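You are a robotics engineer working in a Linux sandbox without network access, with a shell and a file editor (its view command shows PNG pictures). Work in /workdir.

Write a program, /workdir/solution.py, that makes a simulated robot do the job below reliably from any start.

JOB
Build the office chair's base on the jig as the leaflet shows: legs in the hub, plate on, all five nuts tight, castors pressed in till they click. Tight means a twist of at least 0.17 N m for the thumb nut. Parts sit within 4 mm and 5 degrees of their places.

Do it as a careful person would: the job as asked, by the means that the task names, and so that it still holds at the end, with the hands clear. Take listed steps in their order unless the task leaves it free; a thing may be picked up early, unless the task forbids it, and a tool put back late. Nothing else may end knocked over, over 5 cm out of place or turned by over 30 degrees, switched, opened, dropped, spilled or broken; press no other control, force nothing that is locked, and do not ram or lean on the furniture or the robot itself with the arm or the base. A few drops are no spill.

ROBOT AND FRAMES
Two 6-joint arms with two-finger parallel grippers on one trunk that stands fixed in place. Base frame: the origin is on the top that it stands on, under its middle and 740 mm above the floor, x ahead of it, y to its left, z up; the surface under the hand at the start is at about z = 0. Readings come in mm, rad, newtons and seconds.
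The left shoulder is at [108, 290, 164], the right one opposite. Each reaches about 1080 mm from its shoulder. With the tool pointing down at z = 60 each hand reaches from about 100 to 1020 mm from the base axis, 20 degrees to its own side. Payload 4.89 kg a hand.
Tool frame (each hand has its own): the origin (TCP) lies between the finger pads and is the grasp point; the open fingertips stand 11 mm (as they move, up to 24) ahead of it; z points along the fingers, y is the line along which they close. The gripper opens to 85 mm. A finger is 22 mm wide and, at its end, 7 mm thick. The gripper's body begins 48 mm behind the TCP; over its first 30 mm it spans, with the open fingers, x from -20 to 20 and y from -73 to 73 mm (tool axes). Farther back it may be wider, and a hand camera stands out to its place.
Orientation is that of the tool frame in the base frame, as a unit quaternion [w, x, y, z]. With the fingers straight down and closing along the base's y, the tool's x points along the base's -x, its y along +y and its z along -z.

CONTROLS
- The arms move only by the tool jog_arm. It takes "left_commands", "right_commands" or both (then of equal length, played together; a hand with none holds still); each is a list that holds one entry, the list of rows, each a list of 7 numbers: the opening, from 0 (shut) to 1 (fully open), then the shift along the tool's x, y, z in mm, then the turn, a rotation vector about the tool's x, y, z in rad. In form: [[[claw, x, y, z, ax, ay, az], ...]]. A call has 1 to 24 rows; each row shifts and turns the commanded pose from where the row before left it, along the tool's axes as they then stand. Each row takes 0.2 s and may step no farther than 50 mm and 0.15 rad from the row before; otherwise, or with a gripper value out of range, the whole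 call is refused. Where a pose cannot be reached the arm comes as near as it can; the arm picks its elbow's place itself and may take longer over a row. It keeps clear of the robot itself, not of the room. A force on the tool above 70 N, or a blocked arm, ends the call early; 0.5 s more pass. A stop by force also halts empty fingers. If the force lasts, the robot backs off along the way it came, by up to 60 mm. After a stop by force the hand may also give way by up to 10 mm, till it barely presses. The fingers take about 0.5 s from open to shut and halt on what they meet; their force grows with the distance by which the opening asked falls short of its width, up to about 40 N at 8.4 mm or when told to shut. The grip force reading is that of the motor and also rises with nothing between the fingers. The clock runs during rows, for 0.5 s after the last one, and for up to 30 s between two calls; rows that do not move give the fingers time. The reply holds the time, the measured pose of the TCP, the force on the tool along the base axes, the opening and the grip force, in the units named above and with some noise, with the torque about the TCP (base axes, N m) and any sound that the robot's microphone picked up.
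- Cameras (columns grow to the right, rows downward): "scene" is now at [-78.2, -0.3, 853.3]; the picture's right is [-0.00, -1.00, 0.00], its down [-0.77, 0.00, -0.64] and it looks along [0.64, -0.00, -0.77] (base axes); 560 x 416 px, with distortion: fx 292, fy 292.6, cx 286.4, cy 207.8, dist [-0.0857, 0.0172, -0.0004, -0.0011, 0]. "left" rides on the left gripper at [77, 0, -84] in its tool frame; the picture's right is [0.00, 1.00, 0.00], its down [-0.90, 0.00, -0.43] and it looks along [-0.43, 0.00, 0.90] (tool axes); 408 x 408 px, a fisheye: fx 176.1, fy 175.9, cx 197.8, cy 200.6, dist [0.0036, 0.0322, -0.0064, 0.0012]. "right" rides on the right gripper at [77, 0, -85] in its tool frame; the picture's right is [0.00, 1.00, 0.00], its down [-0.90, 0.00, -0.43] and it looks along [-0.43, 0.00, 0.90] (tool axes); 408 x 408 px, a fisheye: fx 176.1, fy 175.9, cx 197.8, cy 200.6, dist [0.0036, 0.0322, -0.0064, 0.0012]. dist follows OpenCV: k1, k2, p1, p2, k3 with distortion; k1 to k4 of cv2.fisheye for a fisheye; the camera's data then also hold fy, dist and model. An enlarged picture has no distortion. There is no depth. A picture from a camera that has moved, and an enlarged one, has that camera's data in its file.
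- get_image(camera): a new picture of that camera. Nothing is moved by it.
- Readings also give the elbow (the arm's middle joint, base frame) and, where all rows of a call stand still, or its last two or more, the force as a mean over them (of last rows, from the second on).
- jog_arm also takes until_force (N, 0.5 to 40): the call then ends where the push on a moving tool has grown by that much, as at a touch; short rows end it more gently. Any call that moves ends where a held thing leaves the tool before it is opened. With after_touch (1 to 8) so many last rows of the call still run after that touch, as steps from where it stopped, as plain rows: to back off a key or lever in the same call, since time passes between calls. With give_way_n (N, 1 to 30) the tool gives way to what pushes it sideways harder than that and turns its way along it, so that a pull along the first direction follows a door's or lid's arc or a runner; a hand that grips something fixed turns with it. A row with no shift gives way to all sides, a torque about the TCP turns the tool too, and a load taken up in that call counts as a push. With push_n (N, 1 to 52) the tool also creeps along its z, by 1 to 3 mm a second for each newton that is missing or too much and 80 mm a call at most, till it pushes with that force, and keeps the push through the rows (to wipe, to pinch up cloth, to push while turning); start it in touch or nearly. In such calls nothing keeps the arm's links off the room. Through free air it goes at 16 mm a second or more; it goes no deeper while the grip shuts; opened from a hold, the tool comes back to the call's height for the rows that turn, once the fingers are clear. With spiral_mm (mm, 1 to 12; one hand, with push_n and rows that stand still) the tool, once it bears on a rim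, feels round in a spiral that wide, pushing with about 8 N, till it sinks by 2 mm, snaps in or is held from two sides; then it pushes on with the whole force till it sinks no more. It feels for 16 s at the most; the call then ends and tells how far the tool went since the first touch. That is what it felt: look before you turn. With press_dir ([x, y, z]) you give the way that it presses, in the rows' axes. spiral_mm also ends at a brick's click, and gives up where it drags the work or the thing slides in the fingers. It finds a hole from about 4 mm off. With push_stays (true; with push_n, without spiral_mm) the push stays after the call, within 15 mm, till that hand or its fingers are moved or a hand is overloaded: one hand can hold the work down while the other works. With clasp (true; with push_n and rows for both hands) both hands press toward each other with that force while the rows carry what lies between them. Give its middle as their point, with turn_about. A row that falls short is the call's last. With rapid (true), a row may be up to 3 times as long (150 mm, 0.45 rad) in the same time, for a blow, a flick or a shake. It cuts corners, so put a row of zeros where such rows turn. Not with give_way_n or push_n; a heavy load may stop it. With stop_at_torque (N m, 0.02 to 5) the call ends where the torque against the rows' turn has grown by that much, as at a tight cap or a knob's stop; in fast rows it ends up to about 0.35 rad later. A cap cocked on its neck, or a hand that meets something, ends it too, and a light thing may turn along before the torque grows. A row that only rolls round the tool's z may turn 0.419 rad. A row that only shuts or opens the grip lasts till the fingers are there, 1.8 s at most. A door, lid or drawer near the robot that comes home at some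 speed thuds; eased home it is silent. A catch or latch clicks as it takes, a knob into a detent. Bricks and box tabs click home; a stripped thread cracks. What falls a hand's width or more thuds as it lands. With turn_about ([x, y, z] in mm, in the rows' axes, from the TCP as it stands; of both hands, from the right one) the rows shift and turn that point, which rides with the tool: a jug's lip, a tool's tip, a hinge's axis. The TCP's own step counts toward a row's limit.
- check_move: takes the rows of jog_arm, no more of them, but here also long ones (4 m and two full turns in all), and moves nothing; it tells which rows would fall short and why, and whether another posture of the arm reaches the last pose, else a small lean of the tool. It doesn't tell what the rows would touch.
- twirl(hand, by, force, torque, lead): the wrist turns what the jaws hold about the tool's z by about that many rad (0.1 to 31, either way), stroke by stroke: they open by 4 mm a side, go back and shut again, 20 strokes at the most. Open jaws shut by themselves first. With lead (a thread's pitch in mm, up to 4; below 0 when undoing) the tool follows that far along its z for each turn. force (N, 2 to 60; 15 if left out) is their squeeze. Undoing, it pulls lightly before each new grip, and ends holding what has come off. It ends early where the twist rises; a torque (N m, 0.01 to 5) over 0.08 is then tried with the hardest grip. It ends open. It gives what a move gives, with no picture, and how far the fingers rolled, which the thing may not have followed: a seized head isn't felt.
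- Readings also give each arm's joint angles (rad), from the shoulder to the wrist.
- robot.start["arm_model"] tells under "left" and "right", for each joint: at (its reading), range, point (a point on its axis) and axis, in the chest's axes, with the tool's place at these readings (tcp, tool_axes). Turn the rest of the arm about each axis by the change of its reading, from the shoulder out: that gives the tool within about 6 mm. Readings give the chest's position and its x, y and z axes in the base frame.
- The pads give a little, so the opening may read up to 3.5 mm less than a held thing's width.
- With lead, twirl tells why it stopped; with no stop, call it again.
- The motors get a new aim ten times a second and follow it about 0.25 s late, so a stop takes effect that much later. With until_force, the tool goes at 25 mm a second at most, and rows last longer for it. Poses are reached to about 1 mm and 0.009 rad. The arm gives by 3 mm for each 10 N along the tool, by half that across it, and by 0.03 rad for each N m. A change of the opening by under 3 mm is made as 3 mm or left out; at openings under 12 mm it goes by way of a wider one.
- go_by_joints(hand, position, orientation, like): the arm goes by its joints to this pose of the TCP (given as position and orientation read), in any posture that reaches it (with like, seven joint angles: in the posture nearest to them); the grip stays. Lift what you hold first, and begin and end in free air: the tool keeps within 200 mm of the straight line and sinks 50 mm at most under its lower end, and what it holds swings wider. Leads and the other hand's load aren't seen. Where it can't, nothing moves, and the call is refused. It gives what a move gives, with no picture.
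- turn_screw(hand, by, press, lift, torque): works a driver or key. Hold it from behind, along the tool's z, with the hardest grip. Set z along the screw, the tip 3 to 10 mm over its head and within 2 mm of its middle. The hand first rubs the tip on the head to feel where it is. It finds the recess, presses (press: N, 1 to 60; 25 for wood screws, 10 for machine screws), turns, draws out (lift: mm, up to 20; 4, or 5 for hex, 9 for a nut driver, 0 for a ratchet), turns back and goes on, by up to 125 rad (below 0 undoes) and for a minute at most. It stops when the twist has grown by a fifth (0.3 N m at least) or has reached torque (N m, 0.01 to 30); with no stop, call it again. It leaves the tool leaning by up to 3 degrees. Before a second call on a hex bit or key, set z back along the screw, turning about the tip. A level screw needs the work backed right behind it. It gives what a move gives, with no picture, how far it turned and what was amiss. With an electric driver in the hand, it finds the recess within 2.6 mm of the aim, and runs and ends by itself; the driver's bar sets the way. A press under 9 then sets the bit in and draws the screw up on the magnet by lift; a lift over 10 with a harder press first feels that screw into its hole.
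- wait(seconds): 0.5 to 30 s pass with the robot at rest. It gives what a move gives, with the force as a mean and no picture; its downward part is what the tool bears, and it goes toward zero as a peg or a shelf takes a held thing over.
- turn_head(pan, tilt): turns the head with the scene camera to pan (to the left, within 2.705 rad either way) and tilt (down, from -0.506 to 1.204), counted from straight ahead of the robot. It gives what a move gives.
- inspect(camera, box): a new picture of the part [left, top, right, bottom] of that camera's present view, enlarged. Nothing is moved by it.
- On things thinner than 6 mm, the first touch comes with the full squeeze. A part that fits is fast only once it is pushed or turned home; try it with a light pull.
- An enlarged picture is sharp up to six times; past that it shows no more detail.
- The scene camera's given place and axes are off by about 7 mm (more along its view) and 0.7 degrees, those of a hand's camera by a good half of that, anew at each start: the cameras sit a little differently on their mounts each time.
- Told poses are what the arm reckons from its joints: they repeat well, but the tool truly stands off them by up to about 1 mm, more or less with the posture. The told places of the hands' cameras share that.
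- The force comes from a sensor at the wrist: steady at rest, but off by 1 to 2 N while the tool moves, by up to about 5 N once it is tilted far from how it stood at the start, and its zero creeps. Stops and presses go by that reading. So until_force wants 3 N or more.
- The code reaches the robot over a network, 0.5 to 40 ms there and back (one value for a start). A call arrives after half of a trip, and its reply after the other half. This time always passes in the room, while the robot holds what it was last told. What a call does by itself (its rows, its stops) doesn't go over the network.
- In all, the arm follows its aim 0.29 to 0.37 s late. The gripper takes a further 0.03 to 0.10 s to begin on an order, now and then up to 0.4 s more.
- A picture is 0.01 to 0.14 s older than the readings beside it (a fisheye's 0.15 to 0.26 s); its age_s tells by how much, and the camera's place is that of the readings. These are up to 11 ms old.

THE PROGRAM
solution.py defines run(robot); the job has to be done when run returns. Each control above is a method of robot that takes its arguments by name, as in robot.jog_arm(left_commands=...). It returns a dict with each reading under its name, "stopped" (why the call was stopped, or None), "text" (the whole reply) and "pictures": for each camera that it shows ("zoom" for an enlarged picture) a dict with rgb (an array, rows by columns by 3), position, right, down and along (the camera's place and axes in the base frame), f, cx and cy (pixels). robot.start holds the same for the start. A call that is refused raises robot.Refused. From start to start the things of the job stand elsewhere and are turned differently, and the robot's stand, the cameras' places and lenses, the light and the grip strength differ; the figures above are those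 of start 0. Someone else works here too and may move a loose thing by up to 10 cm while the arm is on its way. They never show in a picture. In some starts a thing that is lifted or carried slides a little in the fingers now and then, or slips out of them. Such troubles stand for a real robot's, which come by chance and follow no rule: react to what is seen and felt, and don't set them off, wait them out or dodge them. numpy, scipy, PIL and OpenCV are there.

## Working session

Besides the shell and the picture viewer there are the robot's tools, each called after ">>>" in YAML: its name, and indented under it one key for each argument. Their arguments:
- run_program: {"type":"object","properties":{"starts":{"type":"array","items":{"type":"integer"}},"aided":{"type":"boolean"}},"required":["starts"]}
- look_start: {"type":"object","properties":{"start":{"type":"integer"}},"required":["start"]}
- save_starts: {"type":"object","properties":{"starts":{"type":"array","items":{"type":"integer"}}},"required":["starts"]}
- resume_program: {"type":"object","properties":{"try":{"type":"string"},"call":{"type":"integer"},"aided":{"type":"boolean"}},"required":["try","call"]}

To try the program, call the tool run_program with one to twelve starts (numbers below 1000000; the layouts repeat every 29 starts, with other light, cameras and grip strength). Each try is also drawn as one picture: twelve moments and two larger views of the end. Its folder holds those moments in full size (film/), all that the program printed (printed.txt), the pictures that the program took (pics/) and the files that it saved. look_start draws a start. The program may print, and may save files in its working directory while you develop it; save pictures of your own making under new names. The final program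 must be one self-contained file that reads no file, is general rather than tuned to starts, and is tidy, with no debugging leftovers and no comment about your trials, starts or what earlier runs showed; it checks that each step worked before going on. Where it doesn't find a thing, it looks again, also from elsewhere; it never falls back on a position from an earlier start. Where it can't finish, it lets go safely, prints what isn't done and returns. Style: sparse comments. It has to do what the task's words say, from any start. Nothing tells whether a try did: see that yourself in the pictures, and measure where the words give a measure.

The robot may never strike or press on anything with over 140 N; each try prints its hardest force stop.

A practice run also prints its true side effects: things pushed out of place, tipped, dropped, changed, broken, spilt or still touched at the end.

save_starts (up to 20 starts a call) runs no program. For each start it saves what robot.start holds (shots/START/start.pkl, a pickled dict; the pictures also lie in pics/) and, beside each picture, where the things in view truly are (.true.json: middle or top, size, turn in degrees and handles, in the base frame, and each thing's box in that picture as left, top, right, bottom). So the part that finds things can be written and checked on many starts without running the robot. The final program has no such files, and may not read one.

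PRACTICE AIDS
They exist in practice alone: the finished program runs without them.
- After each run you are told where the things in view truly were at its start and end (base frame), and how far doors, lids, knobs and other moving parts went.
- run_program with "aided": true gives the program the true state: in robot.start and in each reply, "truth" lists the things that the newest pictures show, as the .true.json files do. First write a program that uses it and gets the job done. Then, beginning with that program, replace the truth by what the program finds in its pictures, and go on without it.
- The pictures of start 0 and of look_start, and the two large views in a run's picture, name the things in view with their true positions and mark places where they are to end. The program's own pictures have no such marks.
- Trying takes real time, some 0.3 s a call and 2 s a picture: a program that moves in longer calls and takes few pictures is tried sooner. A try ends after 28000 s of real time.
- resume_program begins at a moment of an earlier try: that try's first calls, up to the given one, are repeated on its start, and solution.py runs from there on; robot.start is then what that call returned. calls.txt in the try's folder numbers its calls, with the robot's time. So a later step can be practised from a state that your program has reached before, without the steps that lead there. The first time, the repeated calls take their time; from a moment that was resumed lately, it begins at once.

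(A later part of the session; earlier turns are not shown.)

```bash
cd /workdir/dev && cat src/h_job.py
```

```text
# ---------------------------------------------------------------- handling

# entry: the height over its seat at which a part first meets it; play: the height from which it may be let go;
# focus, radius: what to look at while it is held; twins: turns of it that look nearly alike
Joint = namedtuple("Joint", "entry play focus radius twins", defaults=[[np.eye(4)]])
JOINTS = {LEG: Joint(39, 3.5, (60, 0, -15), 85), PLATE: Joint(10, 3.5, (0, 0, -5), 90), CASTOR: Joint(22, 10, (8, 0, 10), 68),
          NUT: Joint(2, 5, (0, 0, 0), 50, [turn("z", angle) for angle in (0, -15, 15)])}
THREAD = 5.3
TORQUE = 0.26
PULL = 7.0
SEARCH = ((2.6, 60), (5.0, 36))


def name(thing):
    return KINDS[thing.shape].name if thing.shape in KINDS else "leaflet"


def seated(shape, pose, goal):
    step, play = untwist(inv(goal) @ pose), JOINTS[shape].play
    return norm(step[:2]) < play and -7 < step[2] < play and np.degrees(norm(step[3:])) < 5 + 200 / shape.radius


class Hands:
    """Looks at, takes, fits and lets go of single things."""

    def __init__(self, robot):
        self.bench = Bench(robot)

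    def look_at(self, point, distance):
        """Surveys the bench around a point with whichever camera gets there."""
        nearer = self.bench.nearer_arm(point)
        for arm in (nearer, nearer.other):
            if arm.regard(point, distance):
                return self.bench.survey(arm)

    def study(self, arm, thing):
        """Measures a loose thing from two sides; tells whether it is still there."""
        bench, kind = self.bench, KINDS[thing.shape]
        arm = next((arm for arm in (arm, arm.other) if arm.regard(thing.centre, kind.distance)), None)
        if arm is None:
            raise Trouble(f"no camera can be brought to the {kind.name}")
        bench.survey(arm)
        if thing not in bench.things:
            return False
        pictures = [arm.picture(thing.centre, thing.shape.radius + 12)]
        if arm.regard(thing.centre, kind.distance, 30, unlike=pictures[0].eye):
            pictures.append(arm.picture(thing.centre, thing.shape.radius + 12))
        scenery = bench.around(thing)
        thing.pose, share, _ = likeliest([fit(thing.shape, thing.pose, pictures, (5, 5, 3, 5, 5, 10), scenery=scenery),
                                          bench.recognise(kind, thing.centre, pictures, scenery)])
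        if share < SURE:
            bench.things.remove(thing)
        elif thing.shape is CASTOR:
            self.stand_up(thing)
        return share >= SURE

    def stand_up(self, castor):
        """A castor whose axle is where a socket would hold it stands upright in that socket."""
        for fifth in FIFTHS:
            socket = self.bench.hub.pose @ fifth @ SOCKET
            pose = socket @ turn("z", heading(inv(socket) @ castor.pose))
            offset = carry(castor.pose, AXLE) - carry(pose, AXLE)
            if norm(offset) < 10 and lean(castor.pose) < 20:
                castor.pose = shift(*offset) @ pose

    def glance(self, arm, thing, slack=(1.5, 1.5, 0.1, 0.3, 0.3, 1)):
        """Measures the thing in one picture, with this slack across and along the line of sight; tells whether it is there."""
        picture, scenery = arm.picture(thing.centre, thing.shape.radius + 12), self.bench.around(thing)
        sight = frame(thing.centre, Rotation.align_vectors([unit(thing.centre - picture.eye)], [[0, 0, 1]])[0].as_matrix())
        found = fit(thing.shape, thing.pose, [picture], slack, (3, 1.5, 0.8), scenery, sight)
        if found.share < 0.6:
            found = likeliest([found] + [fit(thing.shape, thing.pose @ twin, [picture], np.maximum(slack, (4, 4, 1, 2, 2, 5)),
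                                             (7, 5, 3, 1.5, 0.8), scenery, sight) for twin in JOINTS[thing.shape].twins])
        if found.share >= SURE:
            thing.pose = found.pose
        return found.share >= SURE

    def approach(self, arm, thing, grasp):
        """Brings the open fingers round the thing, after a last look at where it is."""
        arm.claw, tool = (grasp.width + PLAY) / 85, thing.pose @ grasp.pose
        arm.travel(tool @ shift(z=-BACK))
        if thing.shape in KINDS and not self.glance(arm, thing):
            raise Trouble(f"the {name(thing)} is no longer where it was")
        if arm.line(frame((thing.pose @ grasp.pose)[:3, 3], tool[:3, :3]), stride=5, rest=1, until_force=8):
            arm.back_off()
            raise Trouble(f"the fingers met something by the {name(thing)}")

    def take(self, arm, thing, grasp):
        self.approach(arm, thing, grasp)
        arm.grip(0)
        arm.load, arm.hold, arm.grasp = thing, inv(grasp.pose), grasp
        if thing.shape in KINDS and abs(arm.width - grasp.width) > 5:
            arm.let_go()
            raise Trouble(f"the fingers did not close well on the {name(thing)}")

    def lift(self, arm):
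        """Raises the load, after drawing it out from under whatever overhangs it."""
        things, load = without(self.bench.things, arm.load), placed(arm.hold, arm.load.shape.skin())
        start = shift(z=3) @ arm.aim
        asides = [turn("z", angle) @ shift(way) @ turn("z", -angle) for way in (15, 30, 50) for angle in range(0, 360, 30)]
        ways = [[*between(start, aside @ start, np.linspace(0, 1, 6)), *(shift(z=z) @ aside @ start for z in np.linspace(7, BACK - 3, 6))]
                for aside in [np.eye(4), *asides]]
        way = next((way for way in ways if arm.clearance(np.array(way), arm.width, things, load, most=5.0).min() > -2), ways[0])
        if (way is not ways[0] and arm.jog(way[:6], until_force=14) or arm.line(way[-1], stride=5, until_force=14)) and arm.holding:
            thing = arm.let_go()
            raise Trouble(f"the {name(thing)} is caught")
        arm.check_load()

    def measure_hold(self, arm):
        """Finds how the part sits in the fingers, where it may have slid; gives the picture."""
        arm.check_load()
        thing, joint, tool = arm.load, JOINTS[arm.load.shape], arm.pose
        if thing.shape is CASTOR and arm.width < arm.grasp.width - 1.7:
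            raise Trouble("the castor has rolled between the fingers")
        picture = arm.picture(carry(tool @ arm.hold, joint.focus), joint.radius)
        pads = tool @ shift(z=fingertip(arm.width) - 12)

        def fitted(pose, slack):
            return likeliest(fit(thing.shape, pose @ twin, [picture], (1.5, 0.8, *slack), (3, 1.5, 0.8), pivot=pads) for twin in joint.twins)

        found = fitted(tool @ arm.hold, (0.5, 1, 0.3, 5) if thing.shape is NUT else (1.5, 1, thing.shape.radius / 50, 1.5))
        if found.share < 0.65:
            slid = [pads @ shift(x, 0, z) @ turn("y", angle) @ inv(pads) @ tool @ arm.hold
                    for x, z, angle in itertools.product(range(-18, 19, 3), range(-9, 25, 3), range(-24, 25, 4))]
            slid = likeliest(fitted(pose, (1.5, 3, 4, 3)) for pose in search(thing.shape, slid, [picture], 0, 2.5))
            found = slid if slid.share > found.share + 0.12 else found
        if found.share < 0.4:
            raise Trouble(f"the {name(thing)} does not show clearly in the fingers")
        thing.pose, arm.hold = found.pose, inv(tool) @ found.pose
        return picture

    def hover(self, arm, place, height):
        """Holds the part over the place; gives the place as the hand's camera sees it."""
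        for _ in range(3):
            before = arm.hold
            arm.travel(shift(z=height) @ place.pose @ inv(arm.hold))
            picture = self.measure_hold(arm)
            if np.max(np.divide(apart(before, arm.hold), (5, 6))) < 1:
                break
            grasp = Grasp(inv(arm.hold), arm.width, 0)
            if awkwardness(arm, [place.pose], [grasp], without(self.bench.things, arm.load)).min() == np.inf:
                raise Trouble(f"the {name(arm.load)} has slid too far in the fingers")
        base = place.base
        if base is None:
            return place.pose
        scenery = [thing for thing in self.bench.around() if thing.shape is not base.shape]
        pose, _, evidence = fit(base.shape, base.pose, [picture], (1.5, 1.5, 0.1, 0.05, 0.05, 0.3), (3, 1.5, 0.8), scenery,
                                shift(*carry(place.pose, JOINTS[arm.load.shape].focus)))
        return pose @ inv(base.pose) @ place.pose if evidence > 15 else place.pose

    def set_down(self, arm, place):
        goal = self.hover(arm, place, 30) @ inv(arm.hold)
        arm.line(shift(z=-8) @ goal, stride=3, until_force=4)

    def insert(self, arm, place):
        """Lowers the held part into its seat and feels for the way in where it bears on the rim."""
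        entry, play, *_ = JOINTS[arm.load.shape]

        def height():
            arm.check_load()
            return (inv(goal) @ arm.pose @ arm.hold)[2, 3]

        for _ in range(3):
            goal = self.hover(arm, place, entry + 16)
            arm.line(shift(z=entry + 5) @ goal @ inv(arm.hold), rest=1)
            arm.line(shift(z=-3) @ goal @ inv(arm.hold), stride=2.5, until_force=5)
            if height() > play:
                arm.press(10, spiral_mm=4)
                self.measure_hold(arm)
            if height() <= play:
                return
            arm.line(shift(z=entry + 16 - height()) @ arm.aim, stride=5)
        raise Trouble(f"the {name(arm.load)} does not go into its seat")

    def carry_to(self, arm, thing, grasp, place):
        self.take(arm, thing, grasp)
        if not (thing.shape is CASTOR and self.swivel(arm, place)):
            self.lift(arm)
            if place.base is None:
                self.set_down(arm, place)
            elif thing.shape is NUT:
                self.start_thread(arm, place)
            else:
                self.insert(arm, place)
        arm.let_go()

    def swivel(self, arm, place):
        """Turns the held castor to the place, if it stands in that socket already and the hand has room."""
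        pose, things = arm.aim @ arm.hold, without(self.bench.things, arm.load)
        angle = heading(inv(pose) @ place.pose)
        for whole in (angle, angle - 360 * np.sign(angle)) * bool(seated(CASTOR, pose @ turn("z", angle), place.pose)):
            turns = about(pose[:3, 3], (turn("z", part) for part in np.linspace(0, whole, int(abs(whole) / 7) + 2)))
            poses = np.array(turns) @ arm.aim
            if abs(np.diff(arm.solve(poses)[0], axis=0)).max() < 0.4 and arm.clearance(poses, arm.width, things).min() > 1:
                arm.jog(poses[1:], rest=1, give_way_n=4)
                return True
        return False

    def holds_fast(self, arm, free):
        """Tries the part that the hand presses on with a light pull; free is what the hand weighed before."""
        arm.line(shift(z=PULL) @ arm.aim, stride=1.5)
        fast = arm.weigh() < free - 2.5
        if fast:
            arm.line(shift(z=-PULL / 2) @ arm.aim, rest=1)
        return fast

    def start_thread(self, arm, place):
        """Turns the held nut back and forth under a light push, here and round about, until the thread has caught."""
        things, goal = without(self.bench.things, arm.load), self.hover(arm, place, 18)
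        asides = np.vstack([np.zeros(3), *(circle((0, 0, 0), "z", radius, np.arange(0, 360, step))[0] for radius, step in SEARCH)])
        for aside in asides:
            arm.line(shift(*aside) @ shift(z=6) @ goal @ inv(arm.hold))
            free = arm.weigh()
            arm.line(shift(z=-10) @ arm.aim, stride=1, until_force=3)
            nut = arm.aim @ arm.hold
            for pace in (6, 4, 2):
                poses = np.array([nut @ turn("z", pace * k) @ inv(arm.hold) for k in (1, 2, 1, 0, -1, -2, -3)])
                if arm.clearance(np.vstack([poses, poses[-1:] @ shift(z=-BACK / 2)]), arm.width + PLAY, things).min() > 0:
                    break
            arm.press(6, poses)
            arm.check_load()
            if self.holds_fast(arm, free):
                return
        arm.line(shift(z=18) @ arm.aim)
        raise Trouble("the thumb nut does not catch the thread")

    def press_home(self, arm):
        """Presses the held castor ever harder, until it has clicked or the fingers slip; tells whether it is fast."""
        bench, top, free = self.bench, arm.pose[2, 3], arm.weigh()
        for force in range(16, 53, 4):
            arm.press(force)
            if bench.clicked or arm.pose[2, 3] < top - 15:
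                break
        arm.press(2)
        return bench.clicked or self.holds_fast(arm, free)

    def twirl(self, arm, angle):
        """Turns the nut between the fingers until it resists or has made this angle; gives why it stopped."""
        rolled, stopped = 0.0, None
        while not stopped and rolled < abs(angle) - 1:
            reply = self.bench.call("twirl", hand=arm.side, by=float(np.sign(angle) * min(31, abs(angle) - rolled)),
                                    lead=float(np.sign(angle)), torque=TORQUE if angle > 0 else 2 * TORQUE)
            rolled, stopped = rolled + max(abs(reply.get("fingers rolled", 0)), 1), reply["stopped"]
        arm.aim = arm.pose
        arm.grip(24 + PLAY)
        arm.back_off()
        return stopped or ""

    def tighten(self, nut, seat):
        """Runs the nut down its stud to the torque, and sees that it has come down on the plate."""
        bench = self.bench
        nut.pose = seat @ shift(z=np.clip((inv(seat) @ nut.pose)[2, 3], 0, THREAD)) @ turn("z", heading(inv(seat) @ nut.pose))
        grasps = [grasp for grasp in GRASPS[NUT] if lean(grasp.pose) > 179 and grasp.cost < 1]
        costs = [awkwardness(arm, [nut.pose], grasps, without(bench.things, nut))[0]
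                 + norm(arm.solve(nut.pose @ np.array([grasp.pose for grasp in grasps]))[0] - arm.joints, axis=1) / 4
                 for arm in bench.arms]
        k, g = np.unravel_index(np.argmin(costs), np.shape(costs))
        if costs[k][g] == np.inf:
            raise Trouble("no hand gets straight over the thumb nut")
        arm = bench.arms[k]
        self.approach(arm, nut, grasps[g])
        above = nut.pose @ grasps[g].pose @ shift(z=-BACK)
        stopped = self.twirl(arm, 2 * np.pi * (THREAD + 2.5))
        arm.travel(above)
        picture = arm.picture(nut.centre, NUT.radius + 10)
        nut.pose, share, _ = likeliest([fit(NUT, nut.pose @ shift(z=-drop) @ turn("z", angle), [picture], (0.3, 0.3, 2, 0.5, 0.5, 8),
                                            (2, 1.2, 0.8), bench.around(nut)) for drop in (0, 2.5, 5) for angle in (0, 15, 30)])
        if "torque" not in stopped or share < SURE:
            raise Trouble("the thumb nut did not come tight")
        if (inv(seat) @ nut.pose)[2, 3] > THREAD / 2:
            self.approach(arm, nut, min(grasps, key=lambda grasp: apart(nut.pose @ grasp.pose, above)[1]))
            self.twirl(arm, -2 * np.pi * (THREAD / 2 + 1))
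            raise Trouble("the thumb nut stuck above the plate")

    def measure_leaflet(self):
        bench, pictures = self.bench, []
        for arm, y in ((bench.right, -80), (bench.left, 80)):
< truncated lines 280-312 >
...et_bearings)]
        self.steps += [(f"leg {n}", self.fit_leg, FIFTHS[k]) for n, k in enumerate((1, 2, 0, 3, 4), 1)]
        self.steps += [("clamp plate", self.fit_plate)]
        self.steps += [(f"thumb nut {n}", self.fit_nut, FIFTHS[k]) for n, k in enumerate((0, 2, 4, 1, 3), 1)]
        self.steps += [(f"castor {n}", self.fit_castor, FIFTHS[k]) for n, k in enumerate((0, 4, 1, 3, 2), 1)]

    def get_bearings(self):
        bench = self.bench
        bench.find_jig()
        self.measure_leaflet()
        for arm in bench.arms:
            bench.calibrate(arm)
        self.measure_leaflet()
        self.leaflet_home = bench.leaflet.pose
        for x, y in ((-30, -400), (-20, 170), (-200, 380), (100, 400)):
            self.look_at(carry(bench.jig.pose, (x, y, 0)), 380)
        self.look_for(KINDS.values(), carry(bench.jig.pose, (0, -400 if bench.missing(LEGS) else 400, 0)))

    def look_for(self, kinds, point):
        """Goes over the table, outward from a point, until no part of these kinds is missing."""
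        bench = self.bench
        spots = sorted(carry(bench.jig.pose, box((-330, -90, 150), range(-480, 481, 240), [0])), key=lambda spot: norm(spot - point))
        while spots and any(bench.missing(kind) for kind in kinds):
            self.look_at(spots.pop(0), 280)

    def fit_leg(self, fifth):
        self.mount(LEGS, [Place(self.bench.hub.pose @ fifth, self.bench.hub)]).loose = False

    def fit_plate(self):
        self.mount(PLATES, [Place(self.bench.hub.pose @ fifth, self.bench.hub) for fifth in FIFTHS]).loose = False

    def fit_nut(self, fifth):
        hub = self.bench.hub.pose
        seat = hub @ fifth @ STUD @ shift(z=3)
        nut = self.mount(NUTS, [Place(seat @ shift(z=THREAD) @ turn("z", angle), Thing(PLATE, hub)) for angle in range(0, 360, 15)])
        self.tighten(nut, seat)
        nut.loose = False

    def fit_castor(self, fifth):
        """The wheels trail outward as the leaflet draws them, unless no arm can set them so."""
        bench, leg = self.bench, Thing(LEG, self.bench.hub.pose @ fifth)
        castor = self.mount(CASTORS, [Place(leg.pose @ SOCKET @ turn("z", angle), leg, SWIVEL_COST * (angle != 0))
                                      for angle in range(0, 360, 30)])
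        # A grip on the wheels' flat faces squares the castor up, and it presses hardest.
        others = Counter({(arm, grasp): 10 for arm in bench.arms for grasp in GRASPS[CASTOR] if grasp.width != FLATS})
        seat = Place(castor.pose)
        self.move = cost, _, arm, grasp, _ = plan(bench.arms, bench.things, [castor], [seat], [], self.dislikes + others)
        if cost == np.inf:
            raise Trouble("no hand gets at the castor to press it")
        self.take(arm, castor, grasp)
        clicked = self.press_home(arm)
        arm.let_go()
        castor.pose, castor.loose, bench.clicked = seat.pose, not clicked, False
        if not clicked:
            self.dislikes += others
            raise Trouble("the castor did not click")

    def mount(self, kind, goals):
        """Brings a part of this kind to one of the goals, by as many moves as that takes."""
        for _ in range(10):
            move = self.next_move(kind, goals)
            if move is None:
                continue
            _, thing, arm, grasp, place = self.move = move
            final = any(place is goal for goal in goals)
            if not (final and seated(kind.shape, thing.pose, place.pose)):
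                self.carry_to(arm, thing, grasp, place)
                if not final:
                    continue
                seen = self.glance(arm, thing, (3, 3, 1.5, 1.5, 1.5, 20 if kind is NUTS else 3))
                place = min(goals, key=lambda goal: apart(goal.pose, thing.pose)[1])
                if not (seen and seated(kind.shape, thing.pose, place.pose)):
                    raise Trouble(f"the {kind.name} does not lie in its seat")
            thing.pose = shift(*(thing.centre - carry(place.pose, thing.shape.centre))) @ place.pose
            return thing
        raise Trouble(f"no {kind.name} could be brought to its seat")

    def next_move(self, kind, goals):
        """A move of a freshly measured part; None where the bench had to be changed or seen anew first."""
        bench, future = self.bench, Thing(kind.shape, goals[0].pose)
        hindering = [thing for thing in bench.loose() if self.crowds(thing, future)]
        hindering += [thing for thing in bench.loose() if thing not in hindering and self.shuts_in(thing, future)]
        parts = [thing for thing in hindering if thing.shape is kind.shape][:1] or bench.loose(kind)
        if not parts:
            self.look_for([kind], goals[0].pose[:3, 3])
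            if not bench.loose(kind):
                raise Trouble(f"a {kind.name} is missing")
            return None
        for thing in hindering:
            if thing not in parts:
                return self.put_aside(thing)
        if kind is LEGS and all(lean(part.pose) > 45 for part in parts):
            return self.roll_over(parts[0])
        move = self.best_move(bench.things, parts, goals)
        if move.cost > 2.5 * REGRASP_COST and self.make_room(move, parts, goals):
            return None
        if move.cost == np.inf:
            for thing in parts:
                self.study(bench.nearer_arm(thing.centre), thing)
            raise Trouble(f"there is no way to take a {kind.name} to its seat")
        if not self.study(move.arm, move.thing):
            return None
        there = [goal for goal in goals if seated(kind.shape, move.thing.pose, goal.pose) and goal.cost < move.cost + 1]
        move = self.best_move(bench.things, [move.thing], there or goals)
        return move if move.cost < np.inf else None

    def best_move(self, things, parts, goals):
        move = plan(self.bench.arms, things, parts, goals, [], self.dislikes)
        if move.cost < REGRASP_COST + 2:
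            return move
        stops = self.open_places(parts[0], on_board=parts[0].shape is NUT) + self.free_sockets(parts, goals[0])
        return plan(self.bench.arms, things, parts, goals, stops, self.dislikes)

    def crowds(self, thing, other):
        """Whether the thing is in the other's way or under it."""
        return min(gap(placed(shift(z=z) @ thing.pose, thing.shape.skin()), [other]).min() for z in (0, 15, 30, 45)) < 6

    def shuts_in(self, thing, other):
        """Whether the thing would be much harder to take with the other beside it."""
        if gap(placed(thing.pose, thing.shape.skin()), [other], 130).min() > 120:
            return False
        grasps, fixed = GRASPS[thing.shape], [each for each in self.bench.things if not each.loose]
        now, later = (min(np.min(awkwardness(arm, [thing.pose], grasps, things) + [grasp.cost for grasp in grasps])
                          for arm in self.bench.arms) for things in (fixed, [*fixed, other]))
        return later > max(now + 3, 6)

    def open_places(self, thing, at_need=None, on_board=False):
        """Ways to lay the thing steadily, or at need with this side up, on the open table or on the board between the legs."""
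        bench, radius = self.bench, thing.shape.radius
        things = bench.around(thing) + [Thing(LEG, bench.hub.pose @ fifth) for fifth in FIFTHS]
        points = carry(bench.jig.pose, box(np.arange(radius - 195, 265 - radius, 25), np.arange(radius - 560, 610 - radius, 25), [0]))
        room = np.min([gap(np.c_[points + (0, 0, z), 0 * points[:, 0]], things, radius + 70) for z in (6, 40, 75)], axis=0) - radius
        spots = []
        for k in np.argsort(norm(points - thing.centre, axis=1) / 15 - room):
            if len(spots) < 3 and room[k] > 10 and all(norm(points[k] - spot) > 180 for spot in spots):
                spots.append(points[k])
        for fifth in FIFTHS * on_board:
            point = carry(bench.jig.pose @ fifth, (-170, 0, 12))
            if all(norm(other.centre - point) > other.shape.radius + radius + 20 for other in without(bench.loose(), thing)):
                spots.append(point)
        kind = KINDS[thing.shape]
        ups = [(up, 0) for up in kind.ups[:kind.steady]] + ([] if at_need is None else [(at_need, 8)])
        return [Place(shift(*spot) @ turn("z", angle) @ resting(thing.shape, up), cost=0.3 * rank + cost)
                for rank, spot in enumerate(spots) for up, cost in ups for angle in range(0, 360, 60)]

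    def free_sockets(self, parts, goal):
        """Sockets in which a castor can be taken anew; in the goal's own it has only to be swivelled."""
        bench = self.bench
        taken = [thing.pose[:3, 3] for thing in bench.things if thing.shape is CASTOR and [thing] != parts]
        legs = [Thing(LEG, bench.hub.pose @ fifth) for fifth in FIFTHS if parts[0].shape is CASTOR]
        return [Place(leg.pose @ SOCKET @ turn("z", angle), leg, -2.0 if apart(leg.pose @ SOCKET, goal.pose)[0] < 30 else 2.0)
                for leg in legs for angle in range(0, 360, 30) if all(norm(point - (leg.pose @ SOCKET)[:3, 3]) > 30 for point in taken)]

    def put_aside(self, thing):
        if self.study(self.bench.nearer_arm(thing.centre), thing):
            self.put_down(thing, self.open_places(thing, thing.pose[2, :3]))

    def roll_over(self, leg):
        """Tilts a leg that lies on its side or back, and lets it settle the next way up."""
        arm = self.bench.nearer_arm(leg.centre)
        if self.study(arm, leg) and lean(leg.pose) > 45:
            angle = 68 if lean(leg.pose) > 135 else 52
            rolls = [roll for roll in about(LEG.centre, [turn("x", angle), turn("x", -angle)]) if lean(leg.pose @ roll) < lean(leg.pose)]
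            spots = [Place(leg.pose), *(place for place in self.open_places(leg, leg.pose[2, :3]) if lean(place.pose) > 45)]
            self.put_down(leg, [Place(shift(z=z) @ spot.pose @ roll, cost=z / 5) for spot in spots for roll in rolls for z in (12, 24, 36, 48)])
            self.study(arm, leg)

    def put_down(self, thing, places):
        move = plan(self.bench.arms, self.bench.things, [thing], places, [], self.dislikes) if places else None
        if move is None or move.cost == np.inf:
            raise Trouble(f"a {name(thing)} has to be moved but cannot be taken")
        self.move = move
        self.carry_to(move.arm, thing, move.grasp, move.place)

    def in_the_way(self, goal):
        """The things that the leaflet would run into if it were slid to the goal."""
        leaflet = self.bench.leaflet
        swept = placed(between(leaflet.pose, goal, np.linspace(0, 1, 12)), np.c_[LEAFLET.edges[:, :3], 0 * LEAFLET.edges[:, 0]])
        return [thing for thing in self.bench.around(leaflet)
                if gap(swept.reshape(-1, 4), [thing]).min() < min(5, gap(swept[0], [thing]).min() - 1)]

    def move_leaflet(self, goal):
        for thing in self.in_the_way(goal):
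            if thing in self.bench.loose():
                self.put_aside(thing)
        self.slide_leaflet(goal)

    def make_room(self, move, parts, goals):
        """Slides the leaflet aside or moves a neighbour away where that makes the job much easier."""
        bench = self.bench
        others = without(bench.things, bench.leaflet)
        least, best, best_pose = self.best_move(others, parts, goals).cost, move.cost - REGRASP_COST, None
        for x, y in sorted(itertools.product((0, -25), range(-200, 201, 40)), key=lambda step: abs(step[1]) - 9 * step[0]):
            if best < least + 2 or least == np.inf or x and best_pose is not None:
                break
            pose = shift(*bench.jig.pose[:3, :2] @ (x, y)) @ self.leaflet_home
            met = self.in_the_way(pose)
            if all(thing.loose for thing in met) and self.leaflet_move(pose).cost < np.inf:
                cost = self.best_move([*others, Thing(LEAFLET, pose)], parts, goals).cost + 3 * len(met)
                if cost < best - 1:
                    best, best_pose = cost, pose
        if best_pose is not None:
            self.move_leaflet(best_pose)
            return True
        if move.cost == np.inf:
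            points = np.array([goals[0].pose[:3, 3], *(part.centre for part in parts)])
            neighbours = [thing for thing in bench.loose() if thing not in parts]
            for thing in sorted(neighbours, key=lambda thing: norm(points - thing.centre, axis=1).min())[:4]:
                if self.best_move(without(bench.things, thing), parts, goals).cost < np.inf:
                    self.put_aside(thing)
                    return True
        return False

    def lay_down(self, arm):
        """Lays what the hand holds on an open place, or lowers it where it is if it gets to none."""
        places = self.open_places(arm.load, -arm.hold[2, :3])
        costs = awkwardness(arm, [place.pose for place in places], [Grasp(inv(arm.hold), arm.width, 0)],
                            without(self.bench.things, arm.load))[:, 0] + [place.cost for place in places]
        with contextlib.suppress(Trouble):
            if costs.min() < np.inf:
                arm.line(shift(z=25) @ arm.aim, stride=5, until_force=14)
                arm.travel(shift(z=35) @ places[np.argmin(costs)].pose @ inv(arm.hold))
        if arm.holding:
            arm.line(shift(z=-arm.aim[2, 3]) @ arm.aim, stride=3, until_force=4)
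            arm.let_go()

    def recover(self):
        """Empties the hands and looks again at where the trouble was."""
        bench, move, self.move = self.bench, self.move, None
        for arm in bench.arms:
            if arm.load is bench.leaflet:
                arm.let_go()
            elif arm.holding:
                self.lay_down(arm)
            if arm.load is not None:
                bench.things.remove(arm.load)
                arm.load = None
        if move:
            self.dislikes[move.arm, move.grasp] += 2
            point = move.arm.pose[:3, 3] * (1, 1, 0)
            self.look_at(point, 300)
            self.look_for([kind for kind in KINDS.values() if kind.shape is move.thing.shape], point)

    def attempt(self, label, action, *arguments):
        for _ in range(ATTEMPTS):
            try:
                self.recover()
                action(*arguments)
                self.dislikes, self.move = Counter(), None
                return True
            except Trouble as trouble:
                print(f"{label}: {trouble}")
        return False

    def tidy_up(self):
        bench = self.bench
        if self.leaflet_home is not None and apart(bench.leaflet.pose, self.leaflet_home)[0] > 15:
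            self.move_leaflet(self.leaflet_home)
        for arm in bench.arms:
            arm.claw = 1.0
            arm.make_way()


def run(robot):
    job = Job(robot)
    steps = job.steps
    while steps and job.attempt(*steps[0]):
        steps.pop(0)
    if not job.attempt("tidying up", job.tidy_up):
        steps.append(("tidying up",))
    print("Not done: " + ", ".join(step[0] for step in steps) if steps else "The base is built.")
```

```bash
cd /workdir/dev && sed -n 275,316p src/h_job.py && cat src/e_arm.py
```

```text
            raise Trouble("the thumb nut stuck above the plate")

    def measure_leaflet(self):
        bench, pictures = self.bench, []
        for arm, y in ((bench.right, -80), (bench.left, 80)):
            if arm.regard(carry(bench.leaflet.pose, (50, y, 0)), 520):
                pictures.append(arm.picture())
        if pictures:
            bench.find_leaflet(pictures)

    def leaflet_move(self, goal):
        return plan(self.bench.arms, self.bench.things, [self.bench.leaflet], [Place(goal)], [], Counter())

    def slide_leaflet(self, goal):
        cost, leaflet, arm, grasp, _ = self.leaflet_move(goal)
        if cost == np.inf:
            raise Trouble("the leaflet is out of reach")
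        self.take(arm, leaflet, grasp)
        for pose in (shift(z=4) @ leaflet.pose, shift(z=4) @ goal, goal):
            if arm.line(pose @ grasp.pose, stride=5, until_force=8):
                break
        arm.let_go()
        self.measure_leaflet()
        if apart(leaflet.pose, goal)[0] > 15:
            raise Trouble("the leaflet did not slide to where it should")


# ---------------------------------------------------------------- the job

SWIVEL_COST = 40.0
ATTEMPTS = 12


class Job(Hands):
    def __init__(self, robot):
        super().__init__(robot)
        self.dislikes, self.move, self.leaflet_home = Counter(), None, None
        self.steps = [("finding the jig", self.get_bearings)]
        self.steps += [(f"leg {n}", self.fit_leg, FIFTHS[k]) for n, k in enumerate((1, 2, 0, 3, 4), 1)]
        self.steps += [("clamp plate", self.fit_plate)]
        self.steps += [(f"thumb nut {n}", self.fit_nut, FIFTHS[k]) for n, k in enumerate((0, 2, 4, 1, 3), 1)]
        self.steps += [(f"castor {n}", self.fit_castor, FIFTHS[k]) for n, k in enumerate((0, 4, 1, 3, 2), 1)]


# ---------------------------------------------------------------- the arms

TOOL_LENGTH = 242.0
JOINT_LOW = np.array([-2.2, -1.2, 0.25, 0.25, 0.4, -3.0])
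JOINT_HIGH = np.array([1.5, 1.7, 2.65, 3.0, np.pi - 0.4, 3.0])
PLAY = 12.0
BACK = 50.0
HOME = (-0.05, -0.35, 1.75, 1.4, np.pi / 2, 0)
CAMERA = frame((77, 0, -84.5), [[0, -0.9026, -0.4305], [1, 0, 0], [0, -0.4305, 0.9026]])


def fingertip(width):
    """How far the fingertips stand ahead of the TCP at an opening."""
    return np.sqrt(57.15 ** 2 - (width / 2 - 4.9) ** 2) - 32


def hand_balls(width):
    """The gripper and its camera as balls (x, y, z, radius) in the tool frame."""
    half, tip = width / 2, fingertip(width)
    finger = [(x, half + 3.7, tip - z, 3.7) for x in (-7.5, 0, 7.5) for z in (3.5, 10, 17, 24, 31)]
    finger += [(x, half + 9.5, tip - z, 3.7) for x in (-4, 4) for z in (11, 19, 27)]
    finger += [(x, half + y, tip - z, r) for x in (-6, 6) for y, z, r in ((10, 38, 8), (17, 45, 9), (24, 52, 10))]
    finger += [(0, 0.55 * half + 30, tip - 72, 21), (0, 59, -62 - 0.62 * half, 11), (0, 0.3 * half + 12, -68, 21), (0, 42, -92, 24)]
    body = [(0, 0, -105, 42), (0, 0, -145, 46), (0, 0, -190, 46), (79, 0, -97, 25), (53, 0, -115, 16)]
    body += [(-43, y, z, 14.5) for y in (-5, 5) for z in (-91, -112)]
    return np.vstack([finger, np.array(finger) * (1, -1, 1, 1), body])


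def spin(axis, angles):
    return Rotation.from_rotvec(np.outer(angles, np.eye(3)["xyz".index(axis)])).as_matrix()


class Linkage:
    """One arm's kinematics. The left arm is the mirror image of the right."""

    def __init__(self, side):
        self.mirror = np.diag([1.0, -1.0 if side == "left" else 1.0, 1.0, 1.0])
        self.shoulder = np.array([60.0, -420.0, 164.0])

    def _points(self, q):
        def out(angle, length):
            return length * np.c_[np.sin(angle), 0 * angle, np.cos(angle)]
        elbow = out(q[:, 1], 425)
        wrist = elbow + out(q[:, 1] + q[:, 2], 392)
        return elbow, wrist, wrist + out(q[:, 1] + q[:, 2] - q[:, 3] + np.pi / 2, 100) + (0, 134, 0)

    def forward(self, q):
        swing = spin("z", q[:, 0])
        poses = np.tile(np.eye(4), (len(q), 1, 1))
        poses[:, :3, :3] = (swing @ spin("y", q[:, 1] + q[:, 2] - q[:, 3]) @ spin("x", np.pi / 2 - q[:, 4])
                            @ DOWN[:3, :3] @ spin("z", q[:, 5]))
        poses[:, :3, 3] = self.shoulder + (swing @ self._points(q)[2][..., None])[..., 0] + TOOL_LENGTH * poses[:, :3, 2]
        return self.mirror @ poses @ self.mirror

    def solve(self, poses):
        """Joint angles for a stack of tool poses, and which of them lie within the joints' ranges."""
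        poses = self.mirror @ poses @ self.mirror
        x, y, z = (poses[:, :3, 3] - TOOL_LENGTH * poses[:, :3, 2] - self.shoulder).T
        radius = np.maximum(np.hypot(x, y), 135)
        q1 = np.arctan2(y, x) - np.arcsin(134 / radius)
        local = spin("z", -q1) @ poses[:, :3, :3]
        pitch, roll = np.arctan2(-local[:, 0, 2], -local[:, 2, 2]), np.arcsin(np.clip(-local[:, 1, 2], -1, 1))
        out, up = np.sqrt(radius ** 2 - 134 ** 2) - 100 * np.cos(pitch), z + 100 * np.sin(pitch)
        q3 = np.arccos(np.clip((out ** 2 + up ** 2 - 425 ** 2 - 392 ** 2) / (2 * 425 * 392), -1, 1))
        q2 = np.arctan2(out, up) - np.arctan2(392 * np.sin(q3), 425 + 392 * np.cos(q3))
        rest = DOWN[:3, :3] @ spin("x", roll) @ spin("y", -pitch) @ local
        q = np.c_[q1, q2, q3, q2 + q3 - pitch, np.pi / 2 + roll, np.arctan2(rest[:, 1, 0], rest[:, 0, 0])]
        return q, np.all((q > JOINT_LOW) & (q < JOINT_HIGH), axis=1)

    def balls(self, q):
        """The links as balls (x, y, z, radius), for a stack of joint angles."""
        elbow, wrist, hand = self._points(q)
        y = np.array([0, 1, 0])
        links = [(k * elbow + 138 * y, 52) for k in np.linspace(0.3, 0.75, 7)] + [(0.93 * elbow + 138 * y, 86)]
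        links += [(elbow + k * y, 62) for k in (10, 60)] + [(0.87 * elbow + 0.13 * wrist + 7 * y, 58)]
        links += [(elbow + k * (wrist - elbow) + 7 * y, 42) for k in np.linspace(0.25, 0.9, 6)]
        links += [(wrist - 5 * y, 62)] + [(wrist + k * y, 46) for k in (60, 134)] + [(hand, 50), (1.5 * hand - 0.5 * (wrist + 134 * y), 42)]
        centres = np.stack([centre for centre, _ in links], 1) @ np.swapaxes(spin("z", q[:, 0]), 1, 2) + self.shoulder
        return np.dstack([carry(self.mirror, centres), np.tile([radius for _, radius in links], (len(q), 1))])


def placed(pose, balls):
    centres = carry(pose, balls[:, :3])
    return np.concatenate([centres, np.broadcast_to(balls[:, 3:], (*centres.shape[:-1], 1))], -1)


def gap(balls, things, most=25.0):
    """How far each ball is from the nearest thing, up to most."""
    gaps = np.full(len(balls), most)
    reach = balls[:, 3] + most
    for thing in things:
        corners = carry(thing.pose, thing.shape.corners)
        near = np.flatnonzero(balls[:, 2] - reach < corners[:, 2].max())
        for k in (1, 0):
            near = near[abs(balls[near, k] - balls[near, k].clip(corners[:, k].min(), corners[:, k].max())) < reach[near]]
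        if len(near):
            distance = thing.shape.distance(carry(inv(thing.pose), balls[near, :3]), reach[near])
            gaps[near] = np.minimum(gaps[near], distance - balls[near, 3])
    return gaps


def between(a, b, shares):
    step = untwist(inv(a) @ b)
    return np.array([a @ twist(share * step) for share in shares])


def detours(start, end, clear):
    """Ways between two postures, from trees of clear steps grown at random from both."""
    chance, trees = np.random.default_rng(0), ([[start]], [[end]])
    for k in range(300):
        own, other = trees[k % 2], trees[1 - k % 2]
        way = own[chance.integers(len(own))]
        q = way[-1] + chance.normal(0, 0.25, 6) + (0, -0.1, 0, -0.1, 0, 0)
        if clear([way[-1], q]):
            own.append([*way, q])
            way = own[-1] + min(other, key=lambda way: norm(way[-1] - q))[::-1]
            yield way[::-1] if k % 2 else way


class Arm(Linkage):
    """Moves one arm, and knows what it holds."""

    def __init__(self, bench, side):
        super().__init__(side)
        self.bench, self.side = bench, side
        self.aim, self.claw = self.pose, 1.0
        self.mount = np.eye(4)
        self.parked = Thing(PARKED, self.mirror)
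        self.load, self.hold, self.grasp = None, None, None

    def read(self, name):
        return self.bench.reading[f"{self.side}_{name}"]

    @property
    def pose(self):
        w, x, y, z = self.read("orientation")
        return frame(self.read("position"), Rotation.from_quat([x, y, z, w]).as_matrix())

    @property
    def joints(self):
        return np.delete(self.read("joint angles"), 2)

    @property
    def width(self):
        return float(np.clip(self.read("gripper_width"), 0, 85))

    @property
    def holding(self):
        return self.load is not None and self.width > self.grasp.width / 2

    @property
    def other(self):
        return next(arm for arm in self.bench.arms if arm is not self)

    def body(self):
        return np.vstack([self.balls(self.joints[None])[0], placed(self.pose, hand_balls(self.width))])

    def clearance(self, poses, width, things, load=None, most=25.0):
        """The least gap at each tool pose, the links' gaps counting half; minus infinity where it is out of reach."""
        q, reached = self.solve(poses)
        hand = hand_balls(width) if load is None else np.vstack([hand_balls(width), load])
        gaps = np.where(reached, most, -np.inf)
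        for balls, share in ((self.balls(q[reached]) + (0, 0, 0, 4), 0.5), (placed(poses[reached], hand), 1.0)):
            found = share * gap(balls.reshape(-1, 4), [*things, self.other.parked], most / share)
            gaps[reached] = np.minimum(gaps[reached], found.reshape(balls.shape[:2]).min(1))
        return gaps

    def jog(self, poses, rest=0, **options):
        """Plays one row to each pose and then some rows at rest; gives the reason if it was stopped."""
        poses = [self.aim, *poses]
        poses += [poses[-1]] * rest
        rows = [[self.claw, *map(float, untwist(inv(a) @ b))] for a, b in zip(poses, poses[1:])]
        for first in range(0, len(rows), 24):
            stopped = self.bench.call("jog_arm", **{f"{self.side}_commands": [rows[first:first + 24]]}, **options)["stopped"]
            if stopped:
                break
        distance, angle = apart(poses[-1], self.pose)
        astray = stopped or {"push_n", "give_way_n"} & set(options) or distance > 2.5 or angle > 1.2
        self.aim = self.pose if astray else between(poses[-1], self.pose, [0.5])[0]
        return stopped

    def line(self, goal, stride=20.0, rest=0, **options):
        distance, angle = apart(self.aim, goal)
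        count = int(max(distance / stride, angle / 5)) + 1
        return self.jog(between(self.aim, goal, np.arange(1, count + 1) / count), rest, **options)

    def press(self, force, poses=(), **options):
        """Pushes straight down, at rest or on the way through some poses."""
        return self.jog(poses, rest=0 if len(poses) else 6, push_n=force, press_dir=[-float(value) for value in self.aim[2, :3]], **options)

    def weigh(self):
        """The upward force on the tool at rest."""
        self.jog([], rest=3)
        return self.read("ft_force")[2]

    def grip(self, width):
        self.claw = float(np.clip(width / 85, 0, 1))
        self.jog([], rest=1)

    def back_off(self):
        self.line(self.aim @ shift(z=-BACK), stride=12, rest=2)

    def let_go(self):
        thing, self.load = self.load, None
        thing.pose = self.pose @ self.hold
        self.grip(max(self.width, self.grasp.width) + PLAY)
        self.back_off()
        return thing

    def check_load(self):
        if not self.holding:
            raise Trouble(f"the {self.side} hand has lost its load")

    def route(self, goal):
        """Tool poses for a clear way to the goal: an arc if there is one, else a way round."""
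        things = [thing for thing in self.bench.things if thing is not self.load]
        load = None if self.load is None else placed(self.hold, self.load.shape.skin())
        width = max(self.width, 85 * self.claw)
        start, end = self.solve(np.array([self.aim, goal]))[0].clip(JOINT_LOW + 1e-3, JOINT_HIGH - 1e-3)
        ends = self.forward(np.array([start, end]))
        at_ends = self.clearance(ends, width, things, load)

        def clear(way, room):
            poses = self.forward(np.vstack([self._stretch(a, b)[0] for a, b in zip(way, way[1:])]))
            gone = norm(poses[:, None, :3, 3] - ends[:, :3, 3], axis=2)
            return np.all(self.clearance(poses, width, things, load) >= np.minimum(room, (at_ends + room / 120 * gone).min(1) - 1.5))

        raised = np.array([0, -1, 0, -1, 0, 0])
        arcs = [[start, start + a * raised, end + b * raised, end]
                for a, b in sorted(itertools.product((0, 0.08, 0.18, 0.32, 0.5), repeat=2), key=sum)]
        for room in (18, 6):
            way = next((way for way in itertools.chain(arcs, detours(start, end, lambda way: clear(way, room))) if clear(way, room)), None)
            if way is not None:
                return [pose for a, b in zip(way, way[1:]) if abs(a - b).max() > 1e-6 for pose in self.forward(self._stretch(a, b)[1])]
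        raise Trouble(f"the {self.side} arm has no clear way")

    def _stretch(self, a, b):
        """Joint angles from a to b: close together for checking, and one to a row, eased at both ends."""
        poses = self.forward(np.linspace(a, b, 21))
        steps = np.array([apart(first, second) for first, second in zip(poses, poses[1:])]).max(0) * 20
        size = max(steps[0] / (32 if self.load else 42), steps[1] / 7.5, abs(a - b).max() / 0.16)
        count = int(size) + 3
        pace = np.minimum(1, np.minimum(np.arange(count) + 1, count - np.arange(count)) / 2.5)
        return np.linspace(a, b, int(3 * size) + 3)[1:], a + np.outer(np.cumsum(pace) / pace.sum(), b - a)

    def travel(self, goal):
        """Through free air to the goal, and to rest there."""
        self.other.make_way()
        stopped = self.jog(self.route(goal), rest=2)
        if not stopped and apart(self.aim, goal)[0] > 0.5:
            stopped = self.line(goal, rest=2)
        if stopped:
            raise Trouble(f"the {self.side} arm was stopped: {stopped}")

    def make_way(self):
        home = self.forward(np.array([HOME]))[0]
        if apart(self.pose, home)[0] > 30 and self.jog(self.route(home)):
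            raise Trouble(f"the {self.side} arm could not make way")

    def regard(self, point, distance, tilt=0, unlike=None):
        """Brings the camera this far from the point, at about this tilt and on another side than unlike, if it can."""
        views = [(a, t, r, d) for t in (0, 15, 30, 45) for a in range(0, 360 if t else 1, 45)
                 for r in range(0, 360, 45) for d in (1, 1.3, 1.7)]
        poses = np.array([shift(*point) @ turn("z", a) @ turn("y", t) @ turn("z", r) @ DOWN @ shift(-77, 0, 84.5 - d * distance)
                          for a, t, r, d in views])
        eyes = carry(poses, CAMERA[:3, 3])
        tilts, distances = np.array(views)[:, [1, 3]].T
        costs = norm((self.solve(poses)[0] - self.joints) * (2, 2, 2, 1, 1, 0.6), axis=1) + abs(tilts - tilt) / 12 + 6 * distances
        if unlike is not None:
            costs += 100 * (unit(eyes - point) @ unit(unlike - point) > np.cos(np.radians(24)))
        costs[self.clearance(poses, 85, self.bench.things) < 12] = np.inf
        for k in np.argsort(costs)[:np.sum(costs < np.inf)]:
            if not any(thing.hides(point[None] + (0, 0, 25), eyes[k])[0] for thing in self.bench.things if thing.shape is LEAFLET):
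                self.claw = 1.0
                self.travel(poses[k])
                return True
        return False

    def picture(self, point=None, radius=0.0):
        """The hand camera's whole view, or the part around a point, enlarged."""
        if point is None:
            data = self.bench.call("get_image", camera=self.side)["pictures"][self.side]
        else:
            lens = self.bench.lenses[self.side]
            x, y, z = carry(inv(self.pose @ CAMERA @ self.mount), point)
            middle = (lens["cx"], lens["cy"]) + lens["f"] * np.arctan2(np.hypot(x, y), z) * unit([x, y])
            half = np.clip(lens["f"] * np.arctan(radius / norm([x, y, z])), 34, 130)
            middle = middle.clip(half, len(lens["rgb"]) - half)
            corners = [int(value) for value in np.r_[middle - half, middle + half]]
            data = self.bench.call("inspect", camera=self.side, box=corners)["pictures"]["zoom"]
        return Picture(data, self.mount, self.bench.body())
```

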